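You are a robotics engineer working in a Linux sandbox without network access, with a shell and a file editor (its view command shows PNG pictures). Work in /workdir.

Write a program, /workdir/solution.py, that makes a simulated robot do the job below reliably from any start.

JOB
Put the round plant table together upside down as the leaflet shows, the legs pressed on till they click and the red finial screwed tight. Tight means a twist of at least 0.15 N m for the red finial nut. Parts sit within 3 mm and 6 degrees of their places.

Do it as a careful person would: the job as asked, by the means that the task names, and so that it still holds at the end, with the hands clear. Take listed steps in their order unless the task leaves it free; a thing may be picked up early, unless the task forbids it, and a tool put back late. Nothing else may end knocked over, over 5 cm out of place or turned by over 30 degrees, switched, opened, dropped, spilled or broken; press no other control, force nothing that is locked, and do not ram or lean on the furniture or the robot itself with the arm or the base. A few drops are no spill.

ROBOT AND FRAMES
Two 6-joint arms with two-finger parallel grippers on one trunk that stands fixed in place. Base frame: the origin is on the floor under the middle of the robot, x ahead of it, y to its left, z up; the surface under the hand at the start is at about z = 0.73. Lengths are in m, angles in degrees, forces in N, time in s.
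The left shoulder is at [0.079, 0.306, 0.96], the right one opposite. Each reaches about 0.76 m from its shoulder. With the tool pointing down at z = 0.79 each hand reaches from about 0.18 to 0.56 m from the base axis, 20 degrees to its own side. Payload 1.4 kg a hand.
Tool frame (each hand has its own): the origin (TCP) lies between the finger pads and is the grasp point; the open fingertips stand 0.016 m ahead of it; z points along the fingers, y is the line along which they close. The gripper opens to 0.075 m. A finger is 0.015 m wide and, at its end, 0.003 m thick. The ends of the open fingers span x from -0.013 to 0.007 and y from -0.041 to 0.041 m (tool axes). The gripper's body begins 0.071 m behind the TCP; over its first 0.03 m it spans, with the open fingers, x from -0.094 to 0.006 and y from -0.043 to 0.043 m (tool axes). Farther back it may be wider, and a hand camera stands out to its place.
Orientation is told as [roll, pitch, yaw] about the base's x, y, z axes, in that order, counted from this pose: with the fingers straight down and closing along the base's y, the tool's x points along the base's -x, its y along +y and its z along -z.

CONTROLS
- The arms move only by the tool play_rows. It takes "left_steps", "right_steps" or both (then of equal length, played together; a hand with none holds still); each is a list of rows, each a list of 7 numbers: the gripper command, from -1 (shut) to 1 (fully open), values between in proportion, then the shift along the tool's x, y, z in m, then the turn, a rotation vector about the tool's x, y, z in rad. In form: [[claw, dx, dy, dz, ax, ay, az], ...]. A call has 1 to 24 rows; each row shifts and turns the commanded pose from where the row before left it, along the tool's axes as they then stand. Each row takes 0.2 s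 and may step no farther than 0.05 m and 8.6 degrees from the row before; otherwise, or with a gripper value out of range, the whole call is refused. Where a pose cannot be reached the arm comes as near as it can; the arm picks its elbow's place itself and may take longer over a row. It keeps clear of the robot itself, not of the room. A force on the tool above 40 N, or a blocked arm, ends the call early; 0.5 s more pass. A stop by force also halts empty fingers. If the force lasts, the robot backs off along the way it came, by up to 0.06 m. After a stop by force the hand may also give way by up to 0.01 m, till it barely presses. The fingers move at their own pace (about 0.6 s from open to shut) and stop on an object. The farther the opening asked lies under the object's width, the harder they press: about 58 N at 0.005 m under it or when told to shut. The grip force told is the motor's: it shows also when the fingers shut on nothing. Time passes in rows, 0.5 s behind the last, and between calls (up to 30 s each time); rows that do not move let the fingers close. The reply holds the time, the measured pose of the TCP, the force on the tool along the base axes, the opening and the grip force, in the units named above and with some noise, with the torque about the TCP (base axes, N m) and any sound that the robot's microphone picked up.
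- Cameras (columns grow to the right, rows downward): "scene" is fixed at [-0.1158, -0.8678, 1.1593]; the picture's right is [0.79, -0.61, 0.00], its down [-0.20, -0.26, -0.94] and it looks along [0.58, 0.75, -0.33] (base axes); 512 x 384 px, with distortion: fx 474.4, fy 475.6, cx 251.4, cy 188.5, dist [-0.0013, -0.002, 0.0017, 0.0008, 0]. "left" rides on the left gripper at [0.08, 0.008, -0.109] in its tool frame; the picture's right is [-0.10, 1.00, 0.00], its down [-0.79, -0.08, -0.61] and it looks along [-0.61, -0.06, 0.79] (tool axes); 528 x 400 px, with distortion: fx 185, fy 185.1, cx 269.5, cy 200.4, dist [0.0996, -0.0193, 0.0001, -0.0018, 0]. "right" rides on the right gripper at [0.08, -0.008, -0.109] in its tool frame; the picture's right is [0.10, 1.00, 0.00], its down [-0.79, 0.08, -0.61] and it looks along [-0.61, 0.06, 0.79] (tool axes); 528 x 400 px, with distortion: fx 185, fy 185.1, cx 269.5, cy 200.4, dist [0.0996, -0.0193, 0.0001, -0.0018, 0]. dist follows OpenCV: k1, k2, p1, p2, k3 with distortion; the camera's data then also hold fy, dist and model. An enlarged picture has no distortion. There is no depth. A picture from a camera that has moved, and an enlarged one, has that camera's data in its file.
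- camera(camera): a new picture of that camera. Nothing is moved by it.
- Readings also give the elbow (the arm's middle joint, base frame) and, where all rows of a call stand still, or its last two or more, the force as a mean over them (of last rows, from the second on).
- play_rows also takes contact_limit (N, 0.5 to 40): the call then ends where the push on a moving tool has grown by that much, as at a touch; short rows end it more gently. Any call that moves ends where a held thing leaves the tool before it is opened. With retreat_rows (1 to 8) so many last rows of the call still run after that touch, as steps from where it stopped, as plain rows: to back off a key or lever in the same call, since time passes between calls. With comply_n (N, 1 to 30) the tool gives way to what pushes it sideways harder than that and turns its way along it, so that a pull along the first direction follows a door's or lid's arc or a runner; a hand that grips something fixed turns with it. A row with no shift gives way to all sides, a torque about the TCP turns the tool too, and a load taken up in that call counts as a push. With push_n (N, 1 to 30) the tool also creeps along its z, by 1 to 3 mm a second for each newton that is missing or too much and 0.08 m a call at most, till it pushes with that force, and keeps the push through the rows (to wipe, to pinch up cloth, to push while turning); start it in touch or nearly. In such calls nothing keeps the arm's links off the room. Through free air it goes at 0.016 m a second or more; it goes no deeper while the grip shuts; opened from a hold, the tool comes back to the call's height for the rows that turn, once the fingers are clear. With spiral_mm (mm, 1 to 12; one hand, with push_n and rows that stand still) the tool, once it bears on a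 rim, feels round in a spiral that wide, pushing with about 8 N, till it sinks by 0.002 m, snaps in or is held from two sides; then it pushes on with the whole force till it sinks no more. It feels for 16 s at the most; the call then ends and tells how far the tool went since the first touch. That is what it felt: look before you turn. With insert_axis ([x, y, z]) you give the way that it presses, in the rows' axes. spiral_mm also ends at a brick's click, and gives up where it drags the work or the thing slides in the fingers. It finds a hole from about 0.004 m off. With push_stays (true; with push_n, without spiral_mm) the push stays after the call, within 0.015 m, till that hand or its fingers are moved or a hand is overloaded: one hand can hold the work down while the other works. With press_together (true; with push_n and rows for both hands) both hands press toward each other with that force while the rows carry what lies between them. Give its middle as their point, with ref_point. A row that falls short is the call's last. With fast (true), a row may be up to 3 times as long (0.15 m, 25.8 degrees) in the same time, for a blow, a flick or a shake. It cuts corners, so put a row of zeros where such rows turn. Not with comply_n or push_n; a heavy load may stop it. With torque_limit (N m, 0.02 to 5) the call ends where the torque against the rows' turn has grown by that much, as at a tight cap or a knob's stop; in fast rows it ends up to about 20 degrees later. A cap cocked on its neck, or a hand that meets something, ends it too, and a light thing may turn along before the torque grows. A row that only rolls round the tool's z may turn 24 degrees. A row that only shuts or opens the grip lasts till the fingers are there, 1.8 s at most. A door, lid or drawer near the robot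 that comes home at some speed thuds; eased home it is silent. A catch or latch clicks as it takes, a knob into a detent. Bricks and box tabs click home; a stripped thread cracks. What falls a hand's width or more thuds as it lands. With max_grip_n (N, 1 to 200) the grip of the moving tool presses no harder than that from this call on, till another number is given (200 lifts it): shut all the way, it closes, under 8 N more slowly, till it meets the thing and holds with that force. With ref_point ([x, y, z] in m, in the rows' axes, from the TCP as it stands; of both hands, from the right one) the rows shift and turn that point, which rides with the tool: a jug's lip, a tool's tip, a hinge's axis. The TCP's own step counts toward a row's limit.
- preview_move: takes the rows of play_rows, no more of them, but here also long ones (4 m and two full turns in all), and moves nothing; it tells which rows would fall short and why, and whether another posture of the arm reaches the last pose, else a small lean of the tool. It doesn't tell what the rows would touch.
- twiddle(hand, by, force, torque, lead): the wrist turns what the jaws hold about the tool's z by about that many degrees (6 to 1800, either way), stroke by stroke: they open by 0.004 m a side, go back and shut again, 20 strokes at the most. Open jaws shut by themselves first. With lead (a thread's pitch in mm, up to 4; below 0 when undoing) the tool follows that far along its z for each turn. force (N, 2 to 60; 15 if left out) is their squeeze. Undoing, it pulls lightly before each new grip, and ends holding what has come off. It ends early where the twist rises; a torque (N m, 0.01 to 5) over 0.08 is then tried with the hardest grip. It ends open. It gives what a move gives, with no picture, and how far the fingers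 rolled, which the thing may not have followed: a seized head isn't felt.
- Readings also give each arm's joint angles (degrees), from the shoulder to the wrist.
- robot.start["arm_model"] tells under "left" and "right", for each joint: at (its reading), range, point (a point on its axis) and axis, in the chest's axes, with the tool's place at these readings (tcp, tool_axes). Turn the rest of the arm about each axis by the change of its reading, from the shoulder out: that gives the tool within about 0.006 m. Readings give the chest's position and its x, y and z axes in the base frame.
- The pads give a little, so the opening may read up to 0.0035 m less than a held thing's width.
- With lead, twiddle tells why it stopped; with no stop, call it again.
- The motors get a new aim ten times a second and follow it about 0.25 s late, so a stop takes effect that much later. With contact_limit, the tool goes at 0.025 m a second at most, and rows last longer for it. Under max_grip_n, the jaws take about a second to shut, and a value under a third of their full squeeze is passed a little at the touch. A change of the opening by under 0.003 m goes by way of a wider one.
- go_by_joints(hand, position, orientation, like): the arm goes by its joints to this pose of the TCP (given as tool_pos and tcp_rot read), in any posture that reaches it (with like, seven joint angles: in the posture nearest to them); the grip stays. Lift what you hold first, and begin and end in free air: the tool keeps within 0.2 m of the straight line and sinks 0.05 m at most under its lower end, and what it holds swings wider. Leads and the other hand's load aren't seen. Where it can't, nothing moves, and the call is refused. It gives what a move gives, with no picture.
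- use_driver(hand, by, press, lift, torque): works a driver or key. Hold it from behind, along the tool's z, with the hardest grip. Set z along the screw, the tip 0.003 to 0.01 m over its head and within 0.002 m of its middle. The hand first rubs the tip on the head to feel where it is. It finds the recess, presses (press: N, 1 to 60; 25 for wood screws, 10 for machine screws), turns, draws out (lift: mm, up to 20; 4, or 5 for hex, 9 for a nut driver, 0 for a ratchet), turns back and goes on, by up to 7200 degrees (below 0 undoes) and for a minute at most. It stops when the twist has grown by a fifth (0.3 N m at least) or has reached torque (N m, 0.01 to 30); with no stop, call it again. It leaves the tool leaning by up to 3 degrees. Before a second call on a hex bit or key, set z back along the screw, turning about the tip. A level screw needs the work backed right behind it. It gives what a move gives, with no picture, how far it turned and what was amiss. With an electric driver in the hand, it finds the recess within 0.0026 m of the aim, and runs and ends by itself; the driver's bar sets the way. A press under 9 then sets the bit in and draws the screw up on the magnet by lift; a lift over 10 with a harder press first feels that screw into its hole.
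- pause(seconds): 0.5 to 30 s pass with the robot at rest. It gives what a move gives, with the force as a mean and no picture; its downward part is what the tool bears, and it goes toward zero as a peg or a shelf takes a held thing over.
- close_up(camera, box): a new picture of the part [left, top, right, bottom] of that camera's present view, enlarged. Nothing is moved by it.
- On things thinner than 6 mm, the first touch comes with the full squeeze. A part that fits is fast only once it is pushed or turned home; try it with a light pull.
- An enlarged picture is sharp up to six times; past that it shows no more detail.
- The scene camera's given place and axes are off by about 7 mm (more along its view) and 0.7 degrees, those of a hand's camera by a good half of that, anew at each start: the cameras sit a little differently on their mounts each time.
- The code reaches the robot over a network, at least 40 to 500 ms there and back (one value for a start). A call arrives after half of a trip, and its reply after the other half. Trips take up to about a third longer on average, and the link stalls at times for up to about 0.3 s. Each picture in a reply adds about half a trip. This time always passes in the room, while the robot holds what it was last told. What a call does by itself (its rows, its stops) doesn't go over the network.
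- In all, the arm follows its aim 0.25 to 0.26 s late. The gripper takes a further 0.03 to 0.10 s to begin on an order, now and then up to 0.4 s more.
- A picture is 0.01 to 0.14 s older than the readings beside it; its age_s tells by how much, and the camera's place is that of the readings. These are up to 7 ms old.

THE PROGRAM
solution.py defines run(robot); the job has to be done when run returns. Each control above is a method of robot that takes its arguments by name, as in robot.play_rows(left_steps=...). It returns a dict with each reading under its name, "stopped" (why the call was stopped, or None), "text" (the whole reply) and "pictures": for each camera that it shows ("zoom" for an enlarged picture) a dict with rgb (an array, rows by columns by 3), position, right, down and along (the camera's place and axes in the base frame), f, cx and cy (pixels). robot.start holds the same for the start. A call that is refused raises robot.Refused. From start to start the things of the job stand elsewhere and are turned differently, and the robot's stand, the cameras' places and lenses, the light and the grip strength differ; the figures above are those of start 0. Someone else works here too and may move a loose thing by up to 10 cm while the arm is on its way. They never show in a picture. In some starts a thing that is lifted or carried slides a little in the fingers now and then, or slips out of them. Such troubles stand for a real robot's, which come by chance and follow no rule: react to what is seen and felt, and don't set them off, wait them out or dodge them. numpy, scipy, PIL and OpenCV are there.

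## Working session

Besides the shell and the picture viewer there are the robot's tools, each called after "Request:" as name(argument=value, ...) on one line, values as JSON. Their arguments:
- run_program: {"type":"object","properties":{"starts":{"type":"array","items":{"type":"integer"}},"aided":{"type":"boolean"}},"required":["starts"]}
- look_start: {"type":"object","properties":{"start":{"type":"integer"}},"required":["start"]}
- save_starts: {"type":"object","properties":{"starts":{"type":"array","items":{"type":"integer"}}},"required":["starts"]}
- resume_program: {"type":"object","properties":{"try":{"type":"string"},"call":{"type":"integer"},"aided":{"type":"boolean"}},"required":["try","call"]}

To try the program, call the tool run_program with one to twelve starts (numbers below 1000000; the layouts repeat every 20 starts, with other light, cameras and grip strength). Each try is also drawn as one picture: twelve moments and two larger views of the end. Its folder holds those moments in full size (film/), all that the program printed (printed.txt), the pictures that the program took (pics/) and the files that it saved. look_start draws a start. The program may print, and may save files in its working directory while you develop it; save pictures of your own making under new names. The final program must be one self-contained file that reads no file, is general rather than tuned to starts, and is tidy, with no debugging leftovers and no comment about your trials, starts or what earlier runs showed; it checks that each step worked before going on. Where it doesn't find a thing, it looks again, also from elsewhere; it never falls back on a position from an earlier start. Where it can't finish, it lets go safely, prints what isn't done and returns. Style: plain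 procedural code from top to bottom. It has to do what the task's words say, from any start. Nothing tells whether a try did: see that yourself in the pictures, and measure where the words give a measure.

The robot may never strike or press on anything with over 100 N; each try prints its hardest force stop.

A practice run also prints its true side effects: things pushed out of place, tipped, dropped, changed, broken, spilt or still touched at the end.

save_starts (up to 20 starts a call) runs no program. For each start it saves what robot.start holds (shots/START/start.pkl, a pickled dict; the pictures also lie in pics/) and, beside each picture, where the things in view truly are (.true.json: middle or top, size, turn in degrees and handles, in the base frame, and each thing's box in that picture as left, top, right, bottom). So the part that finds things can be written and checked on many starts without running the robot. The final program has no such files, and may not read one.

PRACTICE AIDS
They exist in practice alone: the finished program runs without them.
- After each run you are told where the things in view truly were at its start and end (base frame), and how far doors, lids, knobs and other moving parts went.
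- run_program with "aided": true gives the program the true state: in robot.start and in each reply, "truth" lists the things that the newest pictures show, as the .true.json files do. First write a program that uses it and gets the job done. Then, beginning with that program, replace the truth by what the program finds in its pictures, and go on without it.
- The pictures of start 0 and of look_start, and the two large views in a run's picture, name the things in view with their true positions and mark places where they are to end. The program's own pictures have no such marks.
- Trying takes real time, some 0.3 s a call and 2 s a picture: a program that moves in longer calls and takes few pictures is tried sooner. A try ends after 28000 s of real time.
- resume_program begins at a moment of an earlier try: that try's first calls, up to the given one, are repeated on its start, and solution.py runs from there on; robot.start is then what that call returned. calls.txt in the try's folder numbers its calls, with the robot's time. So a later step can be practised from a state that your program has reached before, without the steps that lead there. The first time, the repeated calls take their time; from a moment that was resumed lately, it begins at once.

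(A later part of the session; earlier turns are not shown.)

```bash
cd /workdir; cat src/e_look.py src/f_find.py
```

```text
# -------------------------------------------------------------------------------------- finding the board and hands

def place_view(world, view):
    """Sets a view's camera where it truly is, and notes the hands that may hide things in it."""
    arm = world['arms'].get(view['camera'])
    if arm:
        T = hand_pose(arm)
        own = hand_bodies(T, arm['opening']) + ([dict(arm['held'], T=T @ arm['grip'])] if arm['held'] else [])
        view.update(T=T @ arm['mount'], hands=own + arm_bodies(other_arm(world, arm)))
    else:
        view.update(T=world['scene'], hands=[body for arm in world['arms'].values() for body in arm_bodies(arm)])
    return view


def look(world, camera, points=None):
    """A new picture; with points, enlarged to just show them."""
    whole = place_view(world, dict(world['lenses'][camera]))
    if points is None:
        picture = world['robot'].camera(camera=camera)['pictures'][camera]
    else:
        pixels = project(whole, points).clip(0, whole['size'])
        least = max(1 / 6, resolution(whole, points).mean() / 3)
        half = whole['size'] * np.clip((np.ptp(pixels, axis=0) + 16) / whole['size'], least, 1).max() / 2
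        middle = np.clip((pixels.min(0) + pixels.max(0)) / 2, half, whole['size'] - half)
        frame = [int(round(edge)) for edge in (*(middle - half), *(middle + half))]
        picture = world['robot'].close_up(camera=camera, box=frame)['pictures']['zoom']
    return place_view(world, dict(make_view(picture), camera=camera))


def search_steps(reach):
    """Ever shorter reaches (px) for a fit whose first guess may be off by this much."""
    reaches = [float(np.clip(reach, 4, 70))]
    while reaches[-1] > 3:
        reaches.append(max(3.0, reaches[-1] / 2.3))
    return reaches


def landmarks(world):
    return [world['board'], world['top']] + [part for part in resting_parts(world) if 'place' in part]


def fit_camera(world, views, T, information, reach, start=None):
    """Where the frame T, on which the views' camera rides, truly is, judged by the board and what is built on it."""
    known = landmarks(world)
    fit = fit_pose(views, known, without(scenery(world), *known), T, information, search_steps(reach), start)
    return dict(fit, T=nudged(T @ inverse(fit['T']) @ T, np.zeros(6)))


def locate_hand(world, arm, views):
    """Corrects the arm's calibration by pictures of its camera, and the pictures' poses with it."""
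    T, rates, random = hand_pose(arm), error_rates(arm), np.random.default_rng(0)
    doubt = rates @ arm['doubt'] @ rates.T
    sway = np.sqrt(np.diag(doubt)[3:].max() + np.diag(doubt)[:3].max() / 0.2 ** 2)
    for widening in (1, 1.5, 1.5, 2, 2, 2, 2, 2, 3, 3) if sway > 1.2 * DEG else (1, 3):
        start = nudged(T, random.multivariate_normal(np.zeros(6), doubt * (widening - 1) * 2))
        reach = 3 * sway * np.sqrt(widening) * max(view['f'][0] for view in views)
        fit = fit_camera(world, views, T, np.linalg.inv(doubt) / widening ** 2, reach, start)
        note('locate', arm['name'], twist_between(T, fit['T']), fit['share'], fit['count'], sway / DEG)  # DEV
        if fit['share'] > np.interp(sway / DEG, (0.6, 1.5), (0.58, 0.74)) and fit['count'] > 40:
            arm['doubt'][30:, 30:] += (widening ** 2 - 1) * np.diag(ERROR_SPREAD[5] ** 2)
            learn_errors(arm, rates, fit['T'], fit['won'])
            for view in views:
                place_view(world, view)
            return True
    return False


def locate_top(world, view):
    """Follows the table's top, which has some play between its chocks, with all that is built on it."""
    built = landmarks(world)[1:]
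    fit = fit_pose([view], built, without(scenery(world), *built), world['top']['T'],
                   spread((MM, MM, 0.01 * MM), (0.01 * DEG, 0.01 * DEG, 1.5 * DEG)),
                   search_steps(3 * resolution(view, world['top']['T'][:3, 3])))
    note('top', twist_between(world['top']['T'], fit['T']), twist_between(world['board']['T'], fit['T']), fit['share'], fit['count'])  # DEV
    if fit['share'] > 0.6 and fit['count'] > 40:
        set_top(world, fit['T'])


def set_top(world, T):
    world['top']['T'] = level_pose(T, BENCH_Z + BOARD_HEIGHT)
    for part in landmarks(world)[2:]:
        part['T'] = world['top']['T'] @ part['place']


def fit_mount(arm, view):
    """Learns from a picture of the open fingers how the camera sits on the hand."""
    T = view['T'] @ inverse(arm['mount'])
    roots = project(view, apply(T, [0.0065, 0, -0.042]))
    fit = fit_pose([dict(view, size=np.minimum(view['size'], [np.inf, roots[1]]), hands=[])],
                   hand_bodies(T, FULL_OPENING)[:2], [], T, spread(4 * MM, 0.4 * DEG), search_steps(0.09 * view['f'][0]))
    note('mount', arm['name'], twist_between(np.eye(4), inverse(T) @ fit['T']), fit['share'])  # DEV
    if fit['share'] > 0.7:
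        arm['mount'] = inverse(fit['T']) @ view['T']
    return fit['share'] > 0.7


def find_board(world, view):
    """Finds the felt board with the round top on it in a view, and returns the camera's pose in the board's frame."""
    cell = 0.01
    xs, ys = np.meshgrid(np.arange(-0.3, 1.2, cell), np.arange(-1.2, 1.2, cell), indexing='ij')
    pixels = project(view, np.stack([xs, ys, np.full_like(xs, BENCH_Z + BOARD_HEIGHT)], -1))
    colours = sample(view, pixels)
    coolness = ((colours @ [-1, 0.5, 0.5] / (colours.sum(-1) + 30)).clip(-0.08, 0.01) + 0.035) * in_frame(view, pixels)
    offsets = np.stack(np.meshgrid(*[np.arange(-48, 49) * cell] * 2, [0], indexing='ij'), -1)[:, :, 0]
    guesses = []
    for yaw in np.arange(-90, 90, 3) * DEG:
        beyond = (np.abs(offsets @ turn(yaw * Z))[..., :2] - [0.15, 0.4]).max(-1)
        felt = (beyond < 0) & (length(offsets) > 0.12)
        wood = ~felt & (beyond < 0.05)
        match = cv2.filter2D(coolness, -1, felt / felt.sum() - wood / wood.sum(), borderType=cv2.BORDER_CONSTANT)
        guesses.append((match.max(), xs.flat[match.argmax()], ys.flat[match.argmax()], yaw))
    fits = []
    for (_, x, y, yaw), flip in itertools.product(sorted(guesses)[-3:], (0, np.pi)):
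        set_board(world, pose((x, y, BENCH_Z), turn((yaw + flip) * Z)))
        fit = fit_camera(world, [view], view['T'], spread(0.03, 2 * DEG), 0.03 * view['f'][0])
        fits.append(dict(fit, T=inverse(world['board']['T']) @ fit['T']))
    best = max(fits, key=lambda fit: fit['share'])
    return best['T'] if best['share'] > 0.55 and best['count'] > 60 else None


def set_board(world, T):
    world['board'], world['top'] = make_body('board', T), make_body('top', shifted(T, BOARD_HEIGHT * Z))


def level_pose(T, height):
    return pose((*T[:2, 3], height), turn(np.arctan2(T[1, 0], T[0, 0]) * Z))


def make_world(robot):
    start = robot.start
    lenses = {name: dict(make_view(picture), camera=name) for name, picture in start['pictures'].items()}
    return dict(robot=robot, arms={name: make_arm(start, name) for name in HANDS}, lenses=lenses, parts=[],
                gains={}, views=[], unknown=[], random=np.random.default_rng(0),
                scene=lenses['scene']['T'], fixtures=[dict(solids=STAND, T=np.eye(4), berth=8 * MM)])


def get_bearings(world):
    """Finds the board and the true poses of the three cameras."""
    for attempt, name in enumerate(('scene', 'scene') + HANDS):
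        first = look(world, name) if attempt else place_view(world, dict(world['lenses'][name]))
        camera = find_board(world, first)
        if camera is not None:
            break
    else:
        raise Setback('the parts board is not to be seen')
    board = level_pose(first['T'] @ inverse(camera), BENCH_Z)
    set_board(world, board)
    offsets = []
    for arm in world['arms'].values():
        fit_mount(arm, place_view(world, dict(world['lenses'][arm['name']])))
        if hasattr(world['robot'], 'camera'):  # DEV
            fit_mount(arm, look(world, arm['name'], apply(hand_pose(arm), [(0.007, -0.06, -0.04), (0.007, 0.06, -0.04), (0.01, 0, 0.02)])))
        kept = dict(errors=arm['errors'].copy(), doubt=arm['doubt'].copy())
        if locate_hand(world, arm, [place_view(world, dict(world['lenses'][arm['name']]))]):
            offsets.append(twist_between(hand_pose(arm), arm['read'])[:3] * [1, 1, 0])
        arm.update(kept)
    set_board(world, shifted(board, np.mean(offsets or [0], 0)))
    if first['camera'] == 'scene':
        world['scene'] = world['board']['T'] @ camera
    views = [place_view(world, dict(lens)) for lens in world['lenses'].values()]
    views = [view for view in views if view['camera'] == 'scene' or locate_hand(world, world['arms'][view['camera']], [view])]
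    for view in views:
        colour_balance(world, view)
    find_leaflet(world, views)
    world['views'] = views


# -------------------------------------------------------------------------------------------- finding the loose parts

# Each material's colours lie on a line from its darkest to its brightest shade. An end of it is given as the logs of
# brightness, of red over green and of green over blue, where the table's top has TOP_COLOUR; the last number is the scatter.
TONES = dict(bench=((4.2, 0.225, 0.235), (5.5, 0.145, 0.155), 0.018), felt=((3.8, 0.03, 0.02), (5.3, 0, 0), 0.025),
             hand=((2.6, 0.125, 0.07), (5.6, 0.06, 0), 0.03), pine=((3.8, 0.3, 0.46), (5.4, 0.185, 0.225), 0.027),
             beech=((4.3, 0.31, 0.31), (5.4, 0.2, 0.17), 0.02), cherry=((4.0, 0.52, 0.46), (5.3, 0.34, 0.23), 0.038),
             walnut=((3.0, 0.45, 0.36), (4.85, 0.175, 0.05), 0.037), red=((3.1, 0.98, 0.39), (4.9, 0.66, 0.14), 0.07))
TOP_COLOUR = np.array([209, 167, 135])

AREA = np.array([(-0.25, -0.54), (0.39, 0.58)])
LOOSE = spread((6 * MM, 6 * MM, 3 * MM), (7 * DEG, 7 * DEG, 10 * DEG))
STANDING = spread((6 * MM, 6 * MM, 1 * MM), (DEG, DEG, 10 * DEG))


def colour_balance(world, view):
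    """The gains that take out a camera's brightness and colour cast, learnt when it first sees the table's top."""
    if view['camera'] not in world['gains']:
        rings = ring(np.array([[0.03], [0.07], [0.1]]), 0.016, np.arange(0, 360, 12) * DEG)
        points = apply(world['top']['T'], rings.reshape(-1, 3))
        points = points[in_sight(view, points, scenery(world))]
        if len(points) < 30:
            return world['gains'].get('scene', np.ones(3))
        world['gains'][view['camera']] = TOP_COLOUR / np.median(sample(view, project(view, points)[None])[0], axis=0)
    return world['gains'][view['camera']]


def material_maps(world, view):
    """For each material, a map from -1 to 1 of whether a pixel shows it; 0 where the robot or the leaflet is."""
    if 'maps' not in view:
        logs = np.log(cv2.GaussianBlur(view['rgb'], (0, 0), 0.7) * np.float32(colour_balance(world, view)) + 8)
        level, likely = logs.mean(-1), {}
        for name, (dark, bright, scatter) in TONES.items():
            nearest = level.clip(dark[0], bright[0])
            a, b = (logs[..., k - 1] - logs[..., k] - dark[k] - (nearest - dark[0]) / (bright[0] - dark[0])
                    * (bright[k] - dark[k]) for k in (1, 2))
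            variance = scatter ** 2 + 1.5 * np.exp(-2 * level)
            squares = ((a + b) ** 2 / 6 + (a - b) ** 2) / variance + ((level - nearest) / 0.1) ** 2
            likely[name] = (1 + squares / 8) ** -5 / variance
        pixels = np.stack(np.meshgrid(*[np.arange(1.5, size, 4) for size in view['size']]), -1)
        eye, rays = view['T'][:3, 3], pixel_rays(view, pixels)
        clear = cast(view['hands'] + world['fixtures'], eye, rays.reshape(-1, 3))[3].reshape(pixels.shape[:2]) < 0
        lands = eye + rays * ((eye[2] - BENCH_Z - 0.02) / np.maximum(-rays[..., 2:], 0.01))
        beyond = np.any(np.abs(apply(inverse(world['board']['T']), lands)[..., :2] - AREA.mean(0)) > np.ptp(AREA, axis=0) / 2, -1)
        clear, beyond = (cv2.resize(np.float32(mask), level.shape[::-1]) for mask in (clear, beyond))
        view['maps'] = {name: (2 * likely[name] / (sum(likely.values()) + 0.3) - 1) * clear
                        for name in set(MATERIALS.values())}
        # The floor has the colour of walnut: patches that lie mostly beyond the work area tell nothing.
        _, patches = cv2.connectedComponents(np.uint8(view['maps']['walnut'] > 0))
        floor = np.bincount(patches.ravel(), beyond.ravel()) > 0.5 * np.bincount(patches.ravel())
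        view['maps']['walnut'][floor[patches] & (patches > 0)] = 0
    return view['maps']


def unexplained(world, view, material, bodies):
    """A view's map of a material, blank where these bodies account for it or may hide it."""
    shown = material_maps(world, view)[material].copy()
    for body in bodies:
        alike = MATERIALS.get(body['kind'], 'beech') == material
        if alike or body is not world['top']:
            outline = cv2.convexHull(project(view, points_of(body)).clip(-999, 1999).round().astype(np.int32))
            covered = cv2.dilate(cv2.fillConvexPoly(np.zeros(shown.shape, np.uint8), outline, 1), np.ones((3, 3)))
            shown[(covered > 0) & ((shown < 0) | alike)] = 0
    return shown


def read_map(view, shown, pixels):
    columns, rows = np.moveaxis(pixels.round().clip(0, view['size'] - 1).astype(int), -1, 0)
    return shown[rows, columns] * in_frame(view, pixels)


def ground_under(world, points):
    """The points, set down on the bench, the board or the table's top."""
    local = apply(inverse(world['board']['T']), points)[..., :2]
    heights = BENCH_Z + BOARD_HEIGHT * np.all(np.abs(local) < (0.15, 0.4), -1) + 16 * MM * (length(local) < 0.115)
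    return points * [1, 1, 0] + heights[..., None] * Z


def bench_grid(world, spacing):
    """Points on the board and on the bench round it."""
    grid = np.meshgrid(np.arange(*AREA[:, 0], spacing), np.arange(*AREA[:, 1], spacing), [0])
    return ground_under(world, apply(world['board']['T'], np.stack(grid, -1).reshape(-1, 3)))


def shown_area(view, T, kind):
    """About how large a part looks from a camera, in square metres, for one pose or many."""
    size = np.ptp(POINTS[kind], axis=0)
    way = unit(np.einsum('...ji,...j->...i', T[..., :3, :3], T[..., :3, 3] - view['T'][:3, 3]))
    if kind in ROUND:
        way = np.stack([length(way[..., :2]), 0 * way[..., 1], 0.8 * way[..., 2]], -1)
    return np.abs(way) @ (size.prod() / size)


def colour_gain(views, maps, kind, poses, count=40):
    """For each pose of a part, how much of its colour it would explain in the views, less where it is not shown."""
    few = POINTS[kind][np.random.default_rng(0).permutation(len(POINTS[kind]))[:count]]
    points = spread_out(poses, MIDDLES[kind] + (0.75 if kind in ('nut', 'foot') else 0.92) * (few - MIDDLES[kind]))
    return sum(np.maximum(read_map(view, shown, project(view, points)).mean(1), -0.5) * shown_area(view, poses, kind)
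               * np.minimum(resolution(view, poses[:, :3, 3]), 1.0) for view, shown in zip(views, maps))


def propose_poses(world, views, maps, kind, up):
    """Poses in which a part, resting with this axis up, would cover its own colour in the views."""
    flat, grid = resting_pose(kind, up, 0), bench_grid(world, 5 * MM)
    count = 1 if kind in ROUND and up[2] else int(length(apply(flat, POINTS[kind])[:, :2]).max() / 0.0025)
    yaws = np.arange(count * (2 if kind == 'leg' and not up[2] else 1)) * np.pi / count
    if MATERIALS[kind] == 'cherry' or kind == 'rail' and not up[0]:
        grid = np.vstack([grid, grid + 7 * MM * Z])
    middles = grid + apply(flat, MIDDLES[kind])
    shown = [read_map(view, cv2.dilate(shown, np.ones((3, 3))), project(view, middles)) for view, shown in zip(views, maps)]
    spots = grid[np.sum(shown, 0) > 0.3]
    poses = np.tile(np.array([pose(rotation=turn(yaw * Z)) @ flat for yaw in yaws]), (len(spots), 1, 1))
    poses[:, :3, 3] += np.repeat(spots, len(yaws), 0)
    for probes, kept in ((8, 5000), (40, 1200)):
        gain = colour_gain(views, maps, kind, poses, probes)
        poses = poses[np.argsort(-gain)[:min(kept, np.sum(gain > 0))]]
    return poses


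def hole_support(views, part, others):
    """Above zero where the holes that should show in this pose do look dark, below zero where they don't."""
    total, angles = 0.0, np.linspace(0, 2 * np.pi, 12, endpoint=False)
    for view, solid in itertools.product(views, part['solids']):
        if solid['paint'] == PAINT['hole']:
            rings = apply(part['T'], solid['middle'] + ring(solid['radii'][1] * np.array([[0.55], [1.5]]), 0.0, angles))
            pixels, eye = project(view, rings), view['T'][:3, 3]
            _, _, paint, owner = cast([part] + others + view['hands'], eye, unit(rings[0] - eye))
            if np.all((paint == PAINT['hole']) & (owner == 0) & in_frame(view, pixels)):
                inside, around = np.median(sample(view, pixels).mean(-1), axis=1) + 5
                width = length(pixels[1] - pixels[1].mean(0)).min()
                total += np.clip((np.log(around / inside) - 0.13) / 0.1, -1, 1) * np.clip((width - 1.5) / 3, 0, 1)
    return total


def judge(world, views, part, others):
    """Marks a fitted part: how much of it is in sight, whether its colour fills it, and ends at its outline."""
    material, middle = MATERIALS[part['kind']], middle_of(part)
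    inner, filled, spilt = middle + 0.85 * (points_of(part) - middle), [[0]], [[0]]
    for view in views:
        filled.append(read_map(view, material_maps(world, view)[material], project(view, inner[in_sight(view, inner, others)])))
        edges = visible_edges(view, [part], others + view['hands'], 4)
        shown = unexplained(world, view, material, [body for body in others if body.get('kind') in POINTS])
        own = np.isin(edges['paint'], [solid['paint'] for solid in part['solids']]) @ [1, -1]
        beside = edges['pixels'] + own[:, None] * edges['normals'] * (2 + 2 * resolution(view, middle))
        spilt.append(read_map(view, shown, beside[own != 0]) > 0.3)
    part.update(seen=max(map(len, filled)) / len(inner), colour=np.concatenate(filled).mean(),
                spill=np.concatenate(spilt).mean(), holes=hole_support(views, part, others))
    part['merit'] = part['share'] + 0.3 * part['colour'] - part['spill'] + 0.15 * part['holes']
    coloured = part['colour'] > 0 or material == 'beech' and part['share'] > 0.72 and part['count'] > 60
    part['good'] = part['share'] - part['spill'] > 0.55 and part['count'] > 6 and coloured and part['seen'] > 0.5
    return part


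def fit_part(world, views, part, information, reach, others):
    """A copy of the part with its pose fitted to the views, from within reach (m) of where it is thought to be."""
    centre = pose(MIDDLES[part['kind']])
    views = [view for view in views if in_frame(view, project(view, points_of(part))).any()]
    steps = search_steps(reach / MM * max([resolution(view, middle_of(part)) for view in views], default=0))
    fit = fit_pose(views, [part], others, part['T'] @ centre, information, steps[:1] + steps)
    return judge(world, views, make_body(part['kind'], fit['T'] @ inverse(centre), share=fit['share'], count=fit['count'],
                                         information=information + fit['won']), others)


def freedom(part):
    """How well the pose of a resting part is known from a rough guess: a tall one cannot lean."""
    return STANDING if np.ptp(points_of(part)[:, 2]) > 0.08 else LOOSE


def missing_kinds(world):
    return [kind for kind, count in KIT.items() if sum(part['kind'] == kind for part in world['parts']) < count]


def find_parts(world, views):
    """Adds those missing parts that the views show, the plainest first."""
    for at in LEG_PEGS:
        guess = make_body('leg', world['board']['T'] @ pose(np.array([*at, 9]) * MM))
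        if 'leg' in missing_kinds(world) and distances(resting_parts(world), middle_of(guess)) > 0.013:
            fit = fit_part(world, views, guess, spread(2 * MM, DEG), 0.004, scenery(world))
            note('peg', *[fit[k] for k in ('good', 'share', 'count', 'colour', 'spill', 'seen')])  # DEV
            world['parts'] += [fit] * int(fit['good'])
    for material in sorted({MATERIALS[kind] for kind in missing_kinds(world)}):
        maps = [unexplained(world, view, material, resting_parts(world) + [world['top']]) for view in views]
        groups = [dict(kind=kind, poses=propose_poses(world, views, maps, kind, up))
                  for kind in missing_kinds(world) if MATERIALS[kind] == material
                  for up in UPS[kind][:dict(rail=3, nut=1, foot=1).get(kind, 2)]]
        for _ in range(20):
            for group in groups:
                group['gain'] = colour_gain(views, maps, group['kind'], group['poses'])
                group['middles'] = spread_out(group['poses'], MIDDLES[group['kind']][None])[:, 0]
            groups = [group for group in groups if group['kind'] in missing_kinds(world)
                      and np.any(group['gain'] > 0.07 * np.sort(np.ptp(POINTS[group['kind']], axis=0))[1:].prod())]
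            if not groups:
                break
            first = max(groups, key=lambda group: group['gain'].max())
            spot, fits = first['middles'][first['gain'].argmax()], []
            for group in groups:
                gain = group['gain'] * (length(group['middles'] - spot) < 0.02) / first['gain'].max()
                if gain.max() > 0.7:
                    guess = make_body(group['kind'], group['poses'][gain.argmax()])
                    fits.append(fit_part(world, views, guess, freedom(guess), 0.007, scenery(world)))
                    group['poses'] = group['poses'][length(group['middles'] - spot) > 0.012]
            best = max(fits, key=lambda fit: fit['good'] + fit['merit'])
            note('find', best['kind'], best['T'], *[best[k] for k in ('good', 'share', 'count', 'colour', 'spill', 'seen', 'holes')])  # DEV
            if best['good']:
                world['parts'].append(best)
                maps = [unexplained(world, view, material, resting_parts(world) + [world['top']]) for view in views]


def find_leaflet(world, views):
    """Notes the leaflet on its easel behind the board as an obstacle; unseen, it is taken to stand at the board."""
    fits = []
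    for y, x in itertools.product((0, -0.06, 0.06, -0.13, 0.13), (0.22, 0.18, 0.27)):
        T = world['board']['T'] @ pose((x, y, 0))
        fits.append(fit_pose(views, [dict(solids=LEAFLET, T=T)], scenery(world), T,
                             spread((0.03, 0.03, 0.001), (0.002, 0.002, 6 * DEG)), [24, 12, 6, 3]))
        if fits[-1]['share'] > 0.75:
            break
    best = max(fits, key=lambda fit: fit['share'])
    note('leaflet', inverse(world['board']['T']) @ best['T'], best['share'], len(fits))  # DEV
    T = best['T'] if best['share'] > 0.4 else world['board']['T'] @ pose(0.19 * X)
    world['fixtures'].append(dict(solids=EASEL, T=T, berth=2 * MM))


def sight_quality(eyes, points):
    """From 0 to 1, how well a hand's camera tells what lies at the points: near and from above is best."""
    rays = points - eyes
    return np.clip(0.3 / length(rays), 0, 1) ** 2 * np.clip(0.3 - unit(rays)[..., 2], 0, 1)


def vantage(world, arm, points, worth):
    """The posture in which the arm's camera sees the points best, and its worth: worth(qualities) rates a view."""
    postures = world['random'].uniform((-90, -35, -50, 65, -45, -90), (90, 65, 55, 135, 45, 90), (3000, 6)) * DEG
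    postures[:, 3] -= postures[:, 1] + postures[:, 2]
    postures = postures[room_in_joints(postures) > 3 * DEG]
    postures = postures[hand_pose(arm, postures)[:, 2, 3] > BENCH_Z + (0.2 if 'leg' in missing_kinds(world) else 0.1)]
    cameras = hand_pose(arm, postures) @ arm['mount']
    right, down, along = np.moveaxis(spread_out(inverse(cameras), points), -1, 0)
    framed = (np.abs(right) < along) & (down > -0.8 * along) & (down < np.clip(np.abs(right) - 0.4 * along, -0.2 * along, 0.2 * along))
    qualities = framed * (along > 0.1) * sight_quality(cameras[:, None, :3, 3], points)
    ease = 1 - 0.25 * length((postures - arm['angles']) * LEVERS)
    best = np.argsort(-worth(qualities) * ease)[:150]
    best = best[clearance(arm, postures[best], carried_points(arm), obstacles(world, arm)) > 0.02][:12]
    for k in best:
        rays = points - cameras[k, :3, 3]
        qualities[k] *= cast(without(obstacles(world, arm), *world['unknown']), cameras[k, :3, 3], unit(rays))[0] > length(rays) - 0.03
    return max(((worth(qualities[k]) * ease[k], postures[k]) for k in best), key=lambda pair: pair[0], default=(0, None))
```

```bash
cd /workdir; cat src/g_plan.py src/h_watch.py
```

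```text
# ------------------------------------------------------------------------------------------------ planning the grips

PINCH = np.array([-2, 0, 9]) * MM
STAND_OFF = 0.06
LIFT = 0.04

# Where the pads may take a part: the point (mm), the axis along which they close, the width there (mm) and a cost.
STRETCHER_PINCHES = [((x, 0, z), Y, 24, (x - 28) / 60 + (z - 10) / 15) for x in (28, 48, 68) for z in (10, 12.5)]
PINCHES = dict(rail=[((x, 0, z), Y, 13, x / 70 + (z - 18) / 15) for x in (0, 20, 36) for z in (18, 24)]
               + [((x, y, 15), Z, 30, x / 120) for x in (0, 20, 36) for y in (-6, 6)],
               leg=[((0, 0, 128), Y, 24, 0), ((0, 0, 70), Y, 26, 0.5)],
               lower=STRETCHER_PINCHES, upper=STRETCHER_PINCHES,
               nut=[((0, 0, z), Y, 25, abs(z - 9) / 20) for z in (5, 7.5, 10.5, 13)],
               foot=[((0, 0, z), Y, 28, abs(z - 10) / 20) for z in (6.3, 8.3, 11.3, 13.3)])

# A long part swings into line as the pads close on it, so the hand may take it askew: (lean, turn) in degrees.
SKEWS = [(0, 0)] + [(way * lean, way * yaw) for way in (-1, 1) for lean, yaw in ((8, 0), (16, 0), (0, 18), (0, 30), (0, 42))]


def grips_on(kind):
    """All grips on a kind of part: the tool's poses in the part's frame, the widths and the costs."""
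    grips = []
    body = [dict(solids=PALM + CAMERA_BOOM, T=np.eye(4))]
    for (point, axis, width, cost), angle in itertools.product(PINCHES[kind], np.arange(0, 360, 7.5) * DEG):
        for closing in (axis,) if kind in ROUND else (axis, -axis):
            along = turn(angle * axis) @ X
            T = pose(np.array(point) * MM, np.column_stack([np.cross(closing, along), closing, along])) @ pose(-PINCH)
            if distances(body, apply(inverse(T), POINTS[kind]), floor=-1).min() > 6 * MM:
                grips.append((T, width * MM, cost))
    return [np.array(column) for column in zip(*grips)]


def symmetries(kind):
    return np.array([pose(rotation=turn(angle * Z)) for angle in np.arange(0, 360, 15 if kind in ROUND else 180) * DEG])


def skewed(tools, skew):
    """Tool poses, leaned sideways and turned about their pinch points."""
    pinches, lean = spread_out(tools, PINCH[None])[:, 0], skew[0] * DEG
    axes = unit(np.cross(tools[:, :3, 1], Z))
    cross = np.cross(np.eye(3), axes[:, None])
    moved = tools.copy()
    moved[:, :3, :3] = turn(skew[1] * DEG * Z) @ (np.eye(3) + np.sin(lean) * cross + (1 - np.cos(lean)) * cross @ cross) @ tools[:, :3, :3]
    moved[:, :3, 3] = pinches - moved[:, :3, :3] @ PINCH
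    return moved


def strain(arm, tools):
    """What speaks against these tool poses: a strong tilt, and joints near their limits (inf beyond them)."""
    costs = np.full(len(tools), np.inf)
    likely = (tools[:, 2, 2] < -0.2) & (np.abs(tools[:, 2, 1]) < 0.55) & (length(tools[:, :2, 3] - arm['base'][:2]) < 0.74)
    room = room_in_joints(posture_for(arm, tools[likely]))
    costs[likely] = np.where(room > 2 * DEG, 0.8 * (1 + tools[likely, 2, 2]) + np.maximum(1 - room / (16 * DEG), 0) ** 2, np.inf)
    return costs


def crowding(arm, tools, opening, part, bodies):
    """What speaks against these tool poses for being near to things, also on the ways in and up (inf for a touch)."""
    costs, points = np.zeros(len(tools)), hand_points(arm, opening)
    for back, up in ((0, 0), (0, 0.006), (0, LIFT), (STAND_OFF, 0), (0, LIFT / 2), (0.015, 0), (0.035, 0)):
        left = np.flatnonzero(np.isfinite(costs))
        postures = posture_for(arm, pose(up * Z) @ tools[left] @ pose(-back * Z))
        costs[left[room_in_joints(postures) < 0.5 * DEG]] = np.inf
        postures, left = postures[np.isfinite(costs[left])], np.flatnonzero(np.isfinite(costs))
        if len(left):
            gaps = clearance(arm, postures, points, bodies + [part] * (back + up == 0))
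            wanted = 0.007 + 0.1 * (back + up)
            costs[left] += np.where(gaps > MM, 0.5 * (back + up > 0) * np.maximum(1 - gaps / wanted, 0) ** 2, np.inf)
    return costs


def free_spots(world, part, count):
    """Poses on the bare felt in which a part may be set down between two grips."""
    kind, random = part['kind'], world['random']
    ups = dict(rail=(Z, X, X, Y), leg=(Z,), lower=(Z,), upper=(Z,)).get(kind, (Z, X, X, X, -Z))
    poses = np.array([pose((*random.uniform((-0.13, -0.38), (0.13, 0.38)), BOARD_HEIGHT))
                      @ resting_pose(kind, ups[k % len(ups)], random.uniform(0, 2 * np.pi)) for k in range(12 * count)])
    poses = world['board']['T'] @ poses[np.all(np.abs(spread_out(poses, POINTS[kind])[..., :2]) < (0.135, 0.385), (1, 2))]
    bodies = without(scenery(world), part, world['board']) + [dict(world['board'], solids=SOLIDS['board'][2:])]
    return list(poses[distances(bodies, spread_out(poses, POINTS[kind]), floor=0).min(1) > 0.015][:count])


def cheapest_route(costs, first, hops):
    """The cheapest chain of (station, grip) pairs that ends at station 0, and its cost.

    costs[station, grip] is the cost of taking or leaving the part there; first[grip] that of getting it into the hand.
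    """
    onward, layers = np.where(np.arange(len(costs)) == 0, 0, np.inf), []
    for _ in range(hops):
        leaving = costs + onward[:, None]
        taking = costs + leaving.min(0)
        layers.append((leaving.argmin(0), taking.argmin(1)))
        onward = np.concatenate([[0], taking.min(1)[1:]])
    totals = first + leaving.min(0)
    grip = totals.argmin()
    route = [(layers.pop()[0][grip], grip)]
    while route[-1][0] and layers:
        stations, grips = layers.pop()
        grip = grips[route[-1][0]]
        route += [(route[-1][0], grip), (stations[grip], grip)]
    return route, totals.min()


def plan_moves(world, part, goal, spots):
    """How to get a part from where it is to the goal, if need be by setting it down on some of the spots.

    Returns the cost and the steps; each tells the arm, its tool's pose, the opening and the part's pose.
    """
    kind, arms = part['kind'], list(world['arms'].values())
    grips, widths, prices = grips_on(kind)
    holder = next((arm for arm in arms if arm['held'] is part), None)
    if holder:
        grips[0], widths[0], prices[0] = inverse(holder['grip']), holder['opening'] + 2 * MM, 0
    variants, bodies = symmetries(kind) @ grips[:, None], without(scenery(world), part)
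    skews = [] if holder else SKEWS[:1] if kind in ROUND else SKEWS
    stations = [(T, SKEWS[0]) for T in [goal] + spots] + [(part['T'], skew) for skew in skews]
    tips = np.array([(6.5, 0, 15.5), (-6.2, 0, 15.5), (-92, 0, -52), (104, 0, -119)]) * MM

    def rate(station, arm, chosen):
        T, skew = stations[station]
        tools = skewed((T @ variants[chosen]).reshape(-1, 4, 4), skew)
        above = spread_out(tools, tips)[..., 2].min(1) > ground_under(world, apply(T, POINTS[kind]))[:, 2].min() + 1.5 * MM
        costs = np.full(len(tools), np.inf)
        costs[above] = 1 + strain(arm, tools[above]) * (1 if station else 2) + length(skew) / 25
        return tools, costs.reshape(-1, variants.shape[1]) + prices[chosen, None]

    costs = np.array([np.concatenate([rate(station, arm, slice(None))[1].min(1) for arm in arms])
                      for station in range(len(stations))], np.float32)
    unchecked, steps, count = np.ones(costs.shape, np.float32), {}, 1 + len(spots)
    for attempt in range(1500):
        guessed = costs + unchecked * (0.05 + 0.005 * attempt)
        if holder:
            first = np.where(np.arange(costs.shape[1]) == len(grips) * (holder is arms[1]), 0, np.inf)
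        else:
            first = guessed[count:].min(0)
        route, total = cheapest_route(guessed[:count], first, 4 if spots else 1)
        if not holder:
            route.insert(0, (count + guessed[count:, route[0][1]].argmin(), route[0][1]))
        doubtful = [pair for pair in (route[0], route[-1], *route) if unchecked[pair]]
        if np.isinf(total):
            break
        if not doubtful:
            note('plan', kind, total, attempt, [(steps[p]['arm']['name'], int(np.arccos(-steps[p]['tool'][2, 2]) / DEG), stations[p[0]][1], float(costs[p])) for p in route])  # DEV
            return total, [steps[pair] for pair in route]
        station, column = doubtful[0]
        arm, grip = arms[column // len(grips)], column % len(grips)
        (T, skew), (tools, (found,)) = stations[station], rate(station, arm, [grip])
        opening, usable = widths[grip] + (12 + 0.7 * length(skew)) * MM, np.isfinite(found)
        found[usable] += crowding(arm, tools[usable], opening, dict(part, T=T), bodies)
        costs[station, column], unchecked[station, column] = found.min(), 0
        steps[station, column] = dict(arm=arm, tool=tools[found.argmin()], opening=opening, width=widths[grip], T=T,
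                                      grip=inverse(variants[grip, found.argmin()]), skew=length(skew) * DEG)
    return np.inf, []


def next_step(world, part, goal):
    """The next thing to do with a part on its way to the goal: where to take it or, once held, where to leave it."""
    cost, steps = plan_moves(world, part, goal, [])
    for count in (120, 300):
        if cost > 4 + len(steps) if count == 120 else not steps:
            cost, steps = plan_moves(world, part, goal, part.get('via', []) + free_spots(world, part, count))
    if not steps:
        raise Setback('no grip leads the %s to its place' % part['kind'])
    part['via'] = [step['T'] for step in steps[1:-1]]
    return steps[0]


def places_for(kind):
    """The poses, in the frame of the table's top, in which the parts of a kind are put on; the nut is only started."""
    if kind == 'rail':
        return [pose(rotation=turn(k * 90 * DEG * Z)) @ pose((0.06, 0, 0.016), turn(90 * DEG * Z)) for k in range(4)]
    if kind in ('leg', 'foot'):
        return [pose(np.array([*at, 16 if kind == 'leg' else 163]) * MM) for at in CORNERS]
    return [pose(0.169 * Z)] if kind == 'nut' else [pose(0.151 * Z, turn(yaw * DEG * Z)) for yaw in (45, 135)]


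def next_place(world, part):
    """The free place for a part that lies farthest from the arm nearest to it, so that nothing gets walled in."""
    taken, mouths = [other['place'] for other in world['parts'] if 'place' in other], MOUTHS[part['kind']]
    free = [T for T in places_for(part['kind']) if all(length(apply(T, mouths[0]) - apply(place, mouths)).min() > 0.005 for place in taken)]
    base = min((arm['base'] for arm in world['arms'].values()), key=lambda base: length(base - middle_of(part)))
    return max(free, key=lambda T: length((world['top']['T'] @ T)[:3, 3] - base))


# ------------------------------------------------------------------------------------ keeping track of the loose parts

def loose_parts(world):
    return [part for part in resting_parts(world) if 'place' not in part]


def forget(world, part):
    """Strikes a part that is not where it was thought to be, and with it the pictures that still show it there."""
    note('forget', part['kind'], part['T'])  # DEV
    world.update(parts=without(world['parts'], part), views=[])


def has_gone(world, view, part):
    """Whether a view plainly shows the part's place without the part."""
    inner, others = middle_of(part) + 0.7 * (points_of(part) - middle_of(part)), without(scenery(world), part)
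    seen = in_sight(view, inner, others)
    shown = read_map(view, material_maps(world, view)[MATERIALS[part['kind']]], project(view, inner[seen]))
    return (seen.mean() > 0.7 and resolution(view, middle_of(part)) > 0.5 and shown.mean() < -0.7
            and fit_part(world, [view], part, spread(3 * MM, 2 * DEG), 0.004, others)['share'] < 0.55)


def observe(world, arm):
    """Takes a picture with a hand's camera, finds the hand by it and brings the list of loose parts up to date."""
    view = look(world, arm['name'])
    if locate_hand(world, arm, [view]):
        for part in loose_parts(world):
            if has_gone(world, view, part):
                forget(world, part)
        world['views'] = world['views'][-9:] + [view]
    return view


def search(world, kinds):
    """Looks the bench over from ever new places till all parts of these kinds are found or no view is worth taking."""
    cells = bench_grid(world, 0.035) + 0.012 * Z
    cells = cells[distances(world['fixtures'], cells + 0.04 * Z) > 0]
    near = np.all(np.abs(apply(inverse(world['board']['T']), cells))[:, :2] < (0.22, 0.47), 1)
    weights, known = np.where(near, 1.0, 0.25), np.zeros(len(cells))
    if not any(view['camera'] == 'scene' for view in world['views']):
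        for arm in world['arms'].values():
            observe(world, arm)
        world['views'].append(look(world, 'scene'))
    for _ in range(14):
        for view in world['views']:
            if view['camera'] != 'scene':
                known = np.maximum(known, in_sight(view, cells, scenery(world)) * sight_quality(view['T'][:3, 3], cells))
        find_parts(world, world['views'])
        unseen = [box('hand', (-200, 300), (-480, 480), (0, 166))]
        world['unknown'] = [dict(solids=unseen, T=world['board']['T'])] * ('leg' in missing_kinds(world))
        if not set(kinds) & set(missing_kinds(world)):
            break
        offers = [(*vantage(world, arm, cells, lambda seen: np.maximum(seen - 0.8 * known, 0) ** 2 @ weights), arm)
                  for arm in world['arms'].values()]
        worth, goal, arm = max(offers, key=lambda offer: offer[0])
        note('search', missing_kinds(world), arm['name'], worth)  # DEV
        if not worth:
            break
        travel(world, arm, goal, 0.02)
        observe(world, arm)
    world['unknown'] = []


def rival_poses(part):
    """Poses that look much like a part's own: turned over, and for the squat parts leaning any way."""
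    centre = pose(MIDDLES[part['kind']])
    poses = [part['T']]
    if part['kind'] in ('nut', 'foot'):
        poses += [nudged(part['T'] @ centre, np.concatenate([[0, 0, 0], ring(lean * DEG, 0.0, way * DEG)])) @ inverse(centre)
                  for lean, ways in ((30, (0, 90, 180, 270)), (90, (0, 45, 90, 135))) for way in ways]
    return poses[1:] + [T @ centre @ pose(rotation=turn(np.pi * X)) @ inverse(centre) for T in poses]


def settled(world, part):
    """The pose in which a part would rest flat on the ground, if it is all but in it."""
    for up in UPS[part['kind']]:
        if angle_between(part['T'][:3, :3] @ up, Z) < (7 if part['kind'] in ROUND else 3) * DEG:
            R = swing(part['T'][:3, :3] @ up, Z) @ part['T'][:3, :3]
            T = pose(middle_of(part) - R @ MIDDLES[part['kind']], R)
            points = apply(T, POINTS[part['kind']])
            gap = points[:, 2].min() - ground_under(world, points)[:, 2].max()
            return shifted(T, -gap * Z) if abs(gap) < 3 * MM else None


def surroundings(part, margin):
    return points_of(part) + margin * unit(points_of(part) - middle_of(part))


def measure_part(world, view, part):
    """The best fit of a resting part in a close view, from near where it is thought to be."""
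    others, centre, fits = without(scenery(world), part), pose(MIDDLES[part['kind']]), []
    for scatter in np.linspace(0, 1.2, 12) ** 0.5:
        jog = scatter * world['random'].normal(size=6) / np.sqrt(np.diag(freedom(part)))
        guess = dict(part, T=nudged(part['T'] @ centre, jog) @ inverse(centre))
        fits.append(fit_part(world, [view], guess, freedom(part), 0.005, others))
        if fits[-1]['share'] > 0.8:
            break
    best = max(fits, key=lambda fit: fit['merit'])
    fits = [fit_part(world, [view], dict(best, T=T), freedom(best), 0.004, others) for T in rival_poses(best)]
    best = max(fits + [dict(best, merit=best['merit'] + 0.03)], key=lambda fit: fit['merit'])
    if settled(world, best) is not None:
        best = fit_part(world, [view], dict(best, T=settled(world, best)), STANDING, 0.002, others)
    note('examine', part['kind'], part['T'], '->', best['T'], *[best[k] for k in ('good', 'share', 'count', 'colour', 'spill', 'seen', 'holes')], [f['merit'] for f in fits])  # DEV
    keep(world, 'examine', view, part=dict(part), best=best)  # DEV
    return best


def examine(world, arm, part):
    """Measures a loose part closely from where the hand stands."""
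    observe(world, arm)
    if not any(part is other for other in world['parts']):
        raise Setback('the %s has gone' % part['kind'])
    fit = measure_part(world, look(world, arm['name'], surroundings(part, 0.012)), part)
    if fit['share'] - fit['spill'] < 0.5:
        forget(world, part)
        raise Setback('the %s is not where it was' % part['kind'])
    part.update(fit)
```

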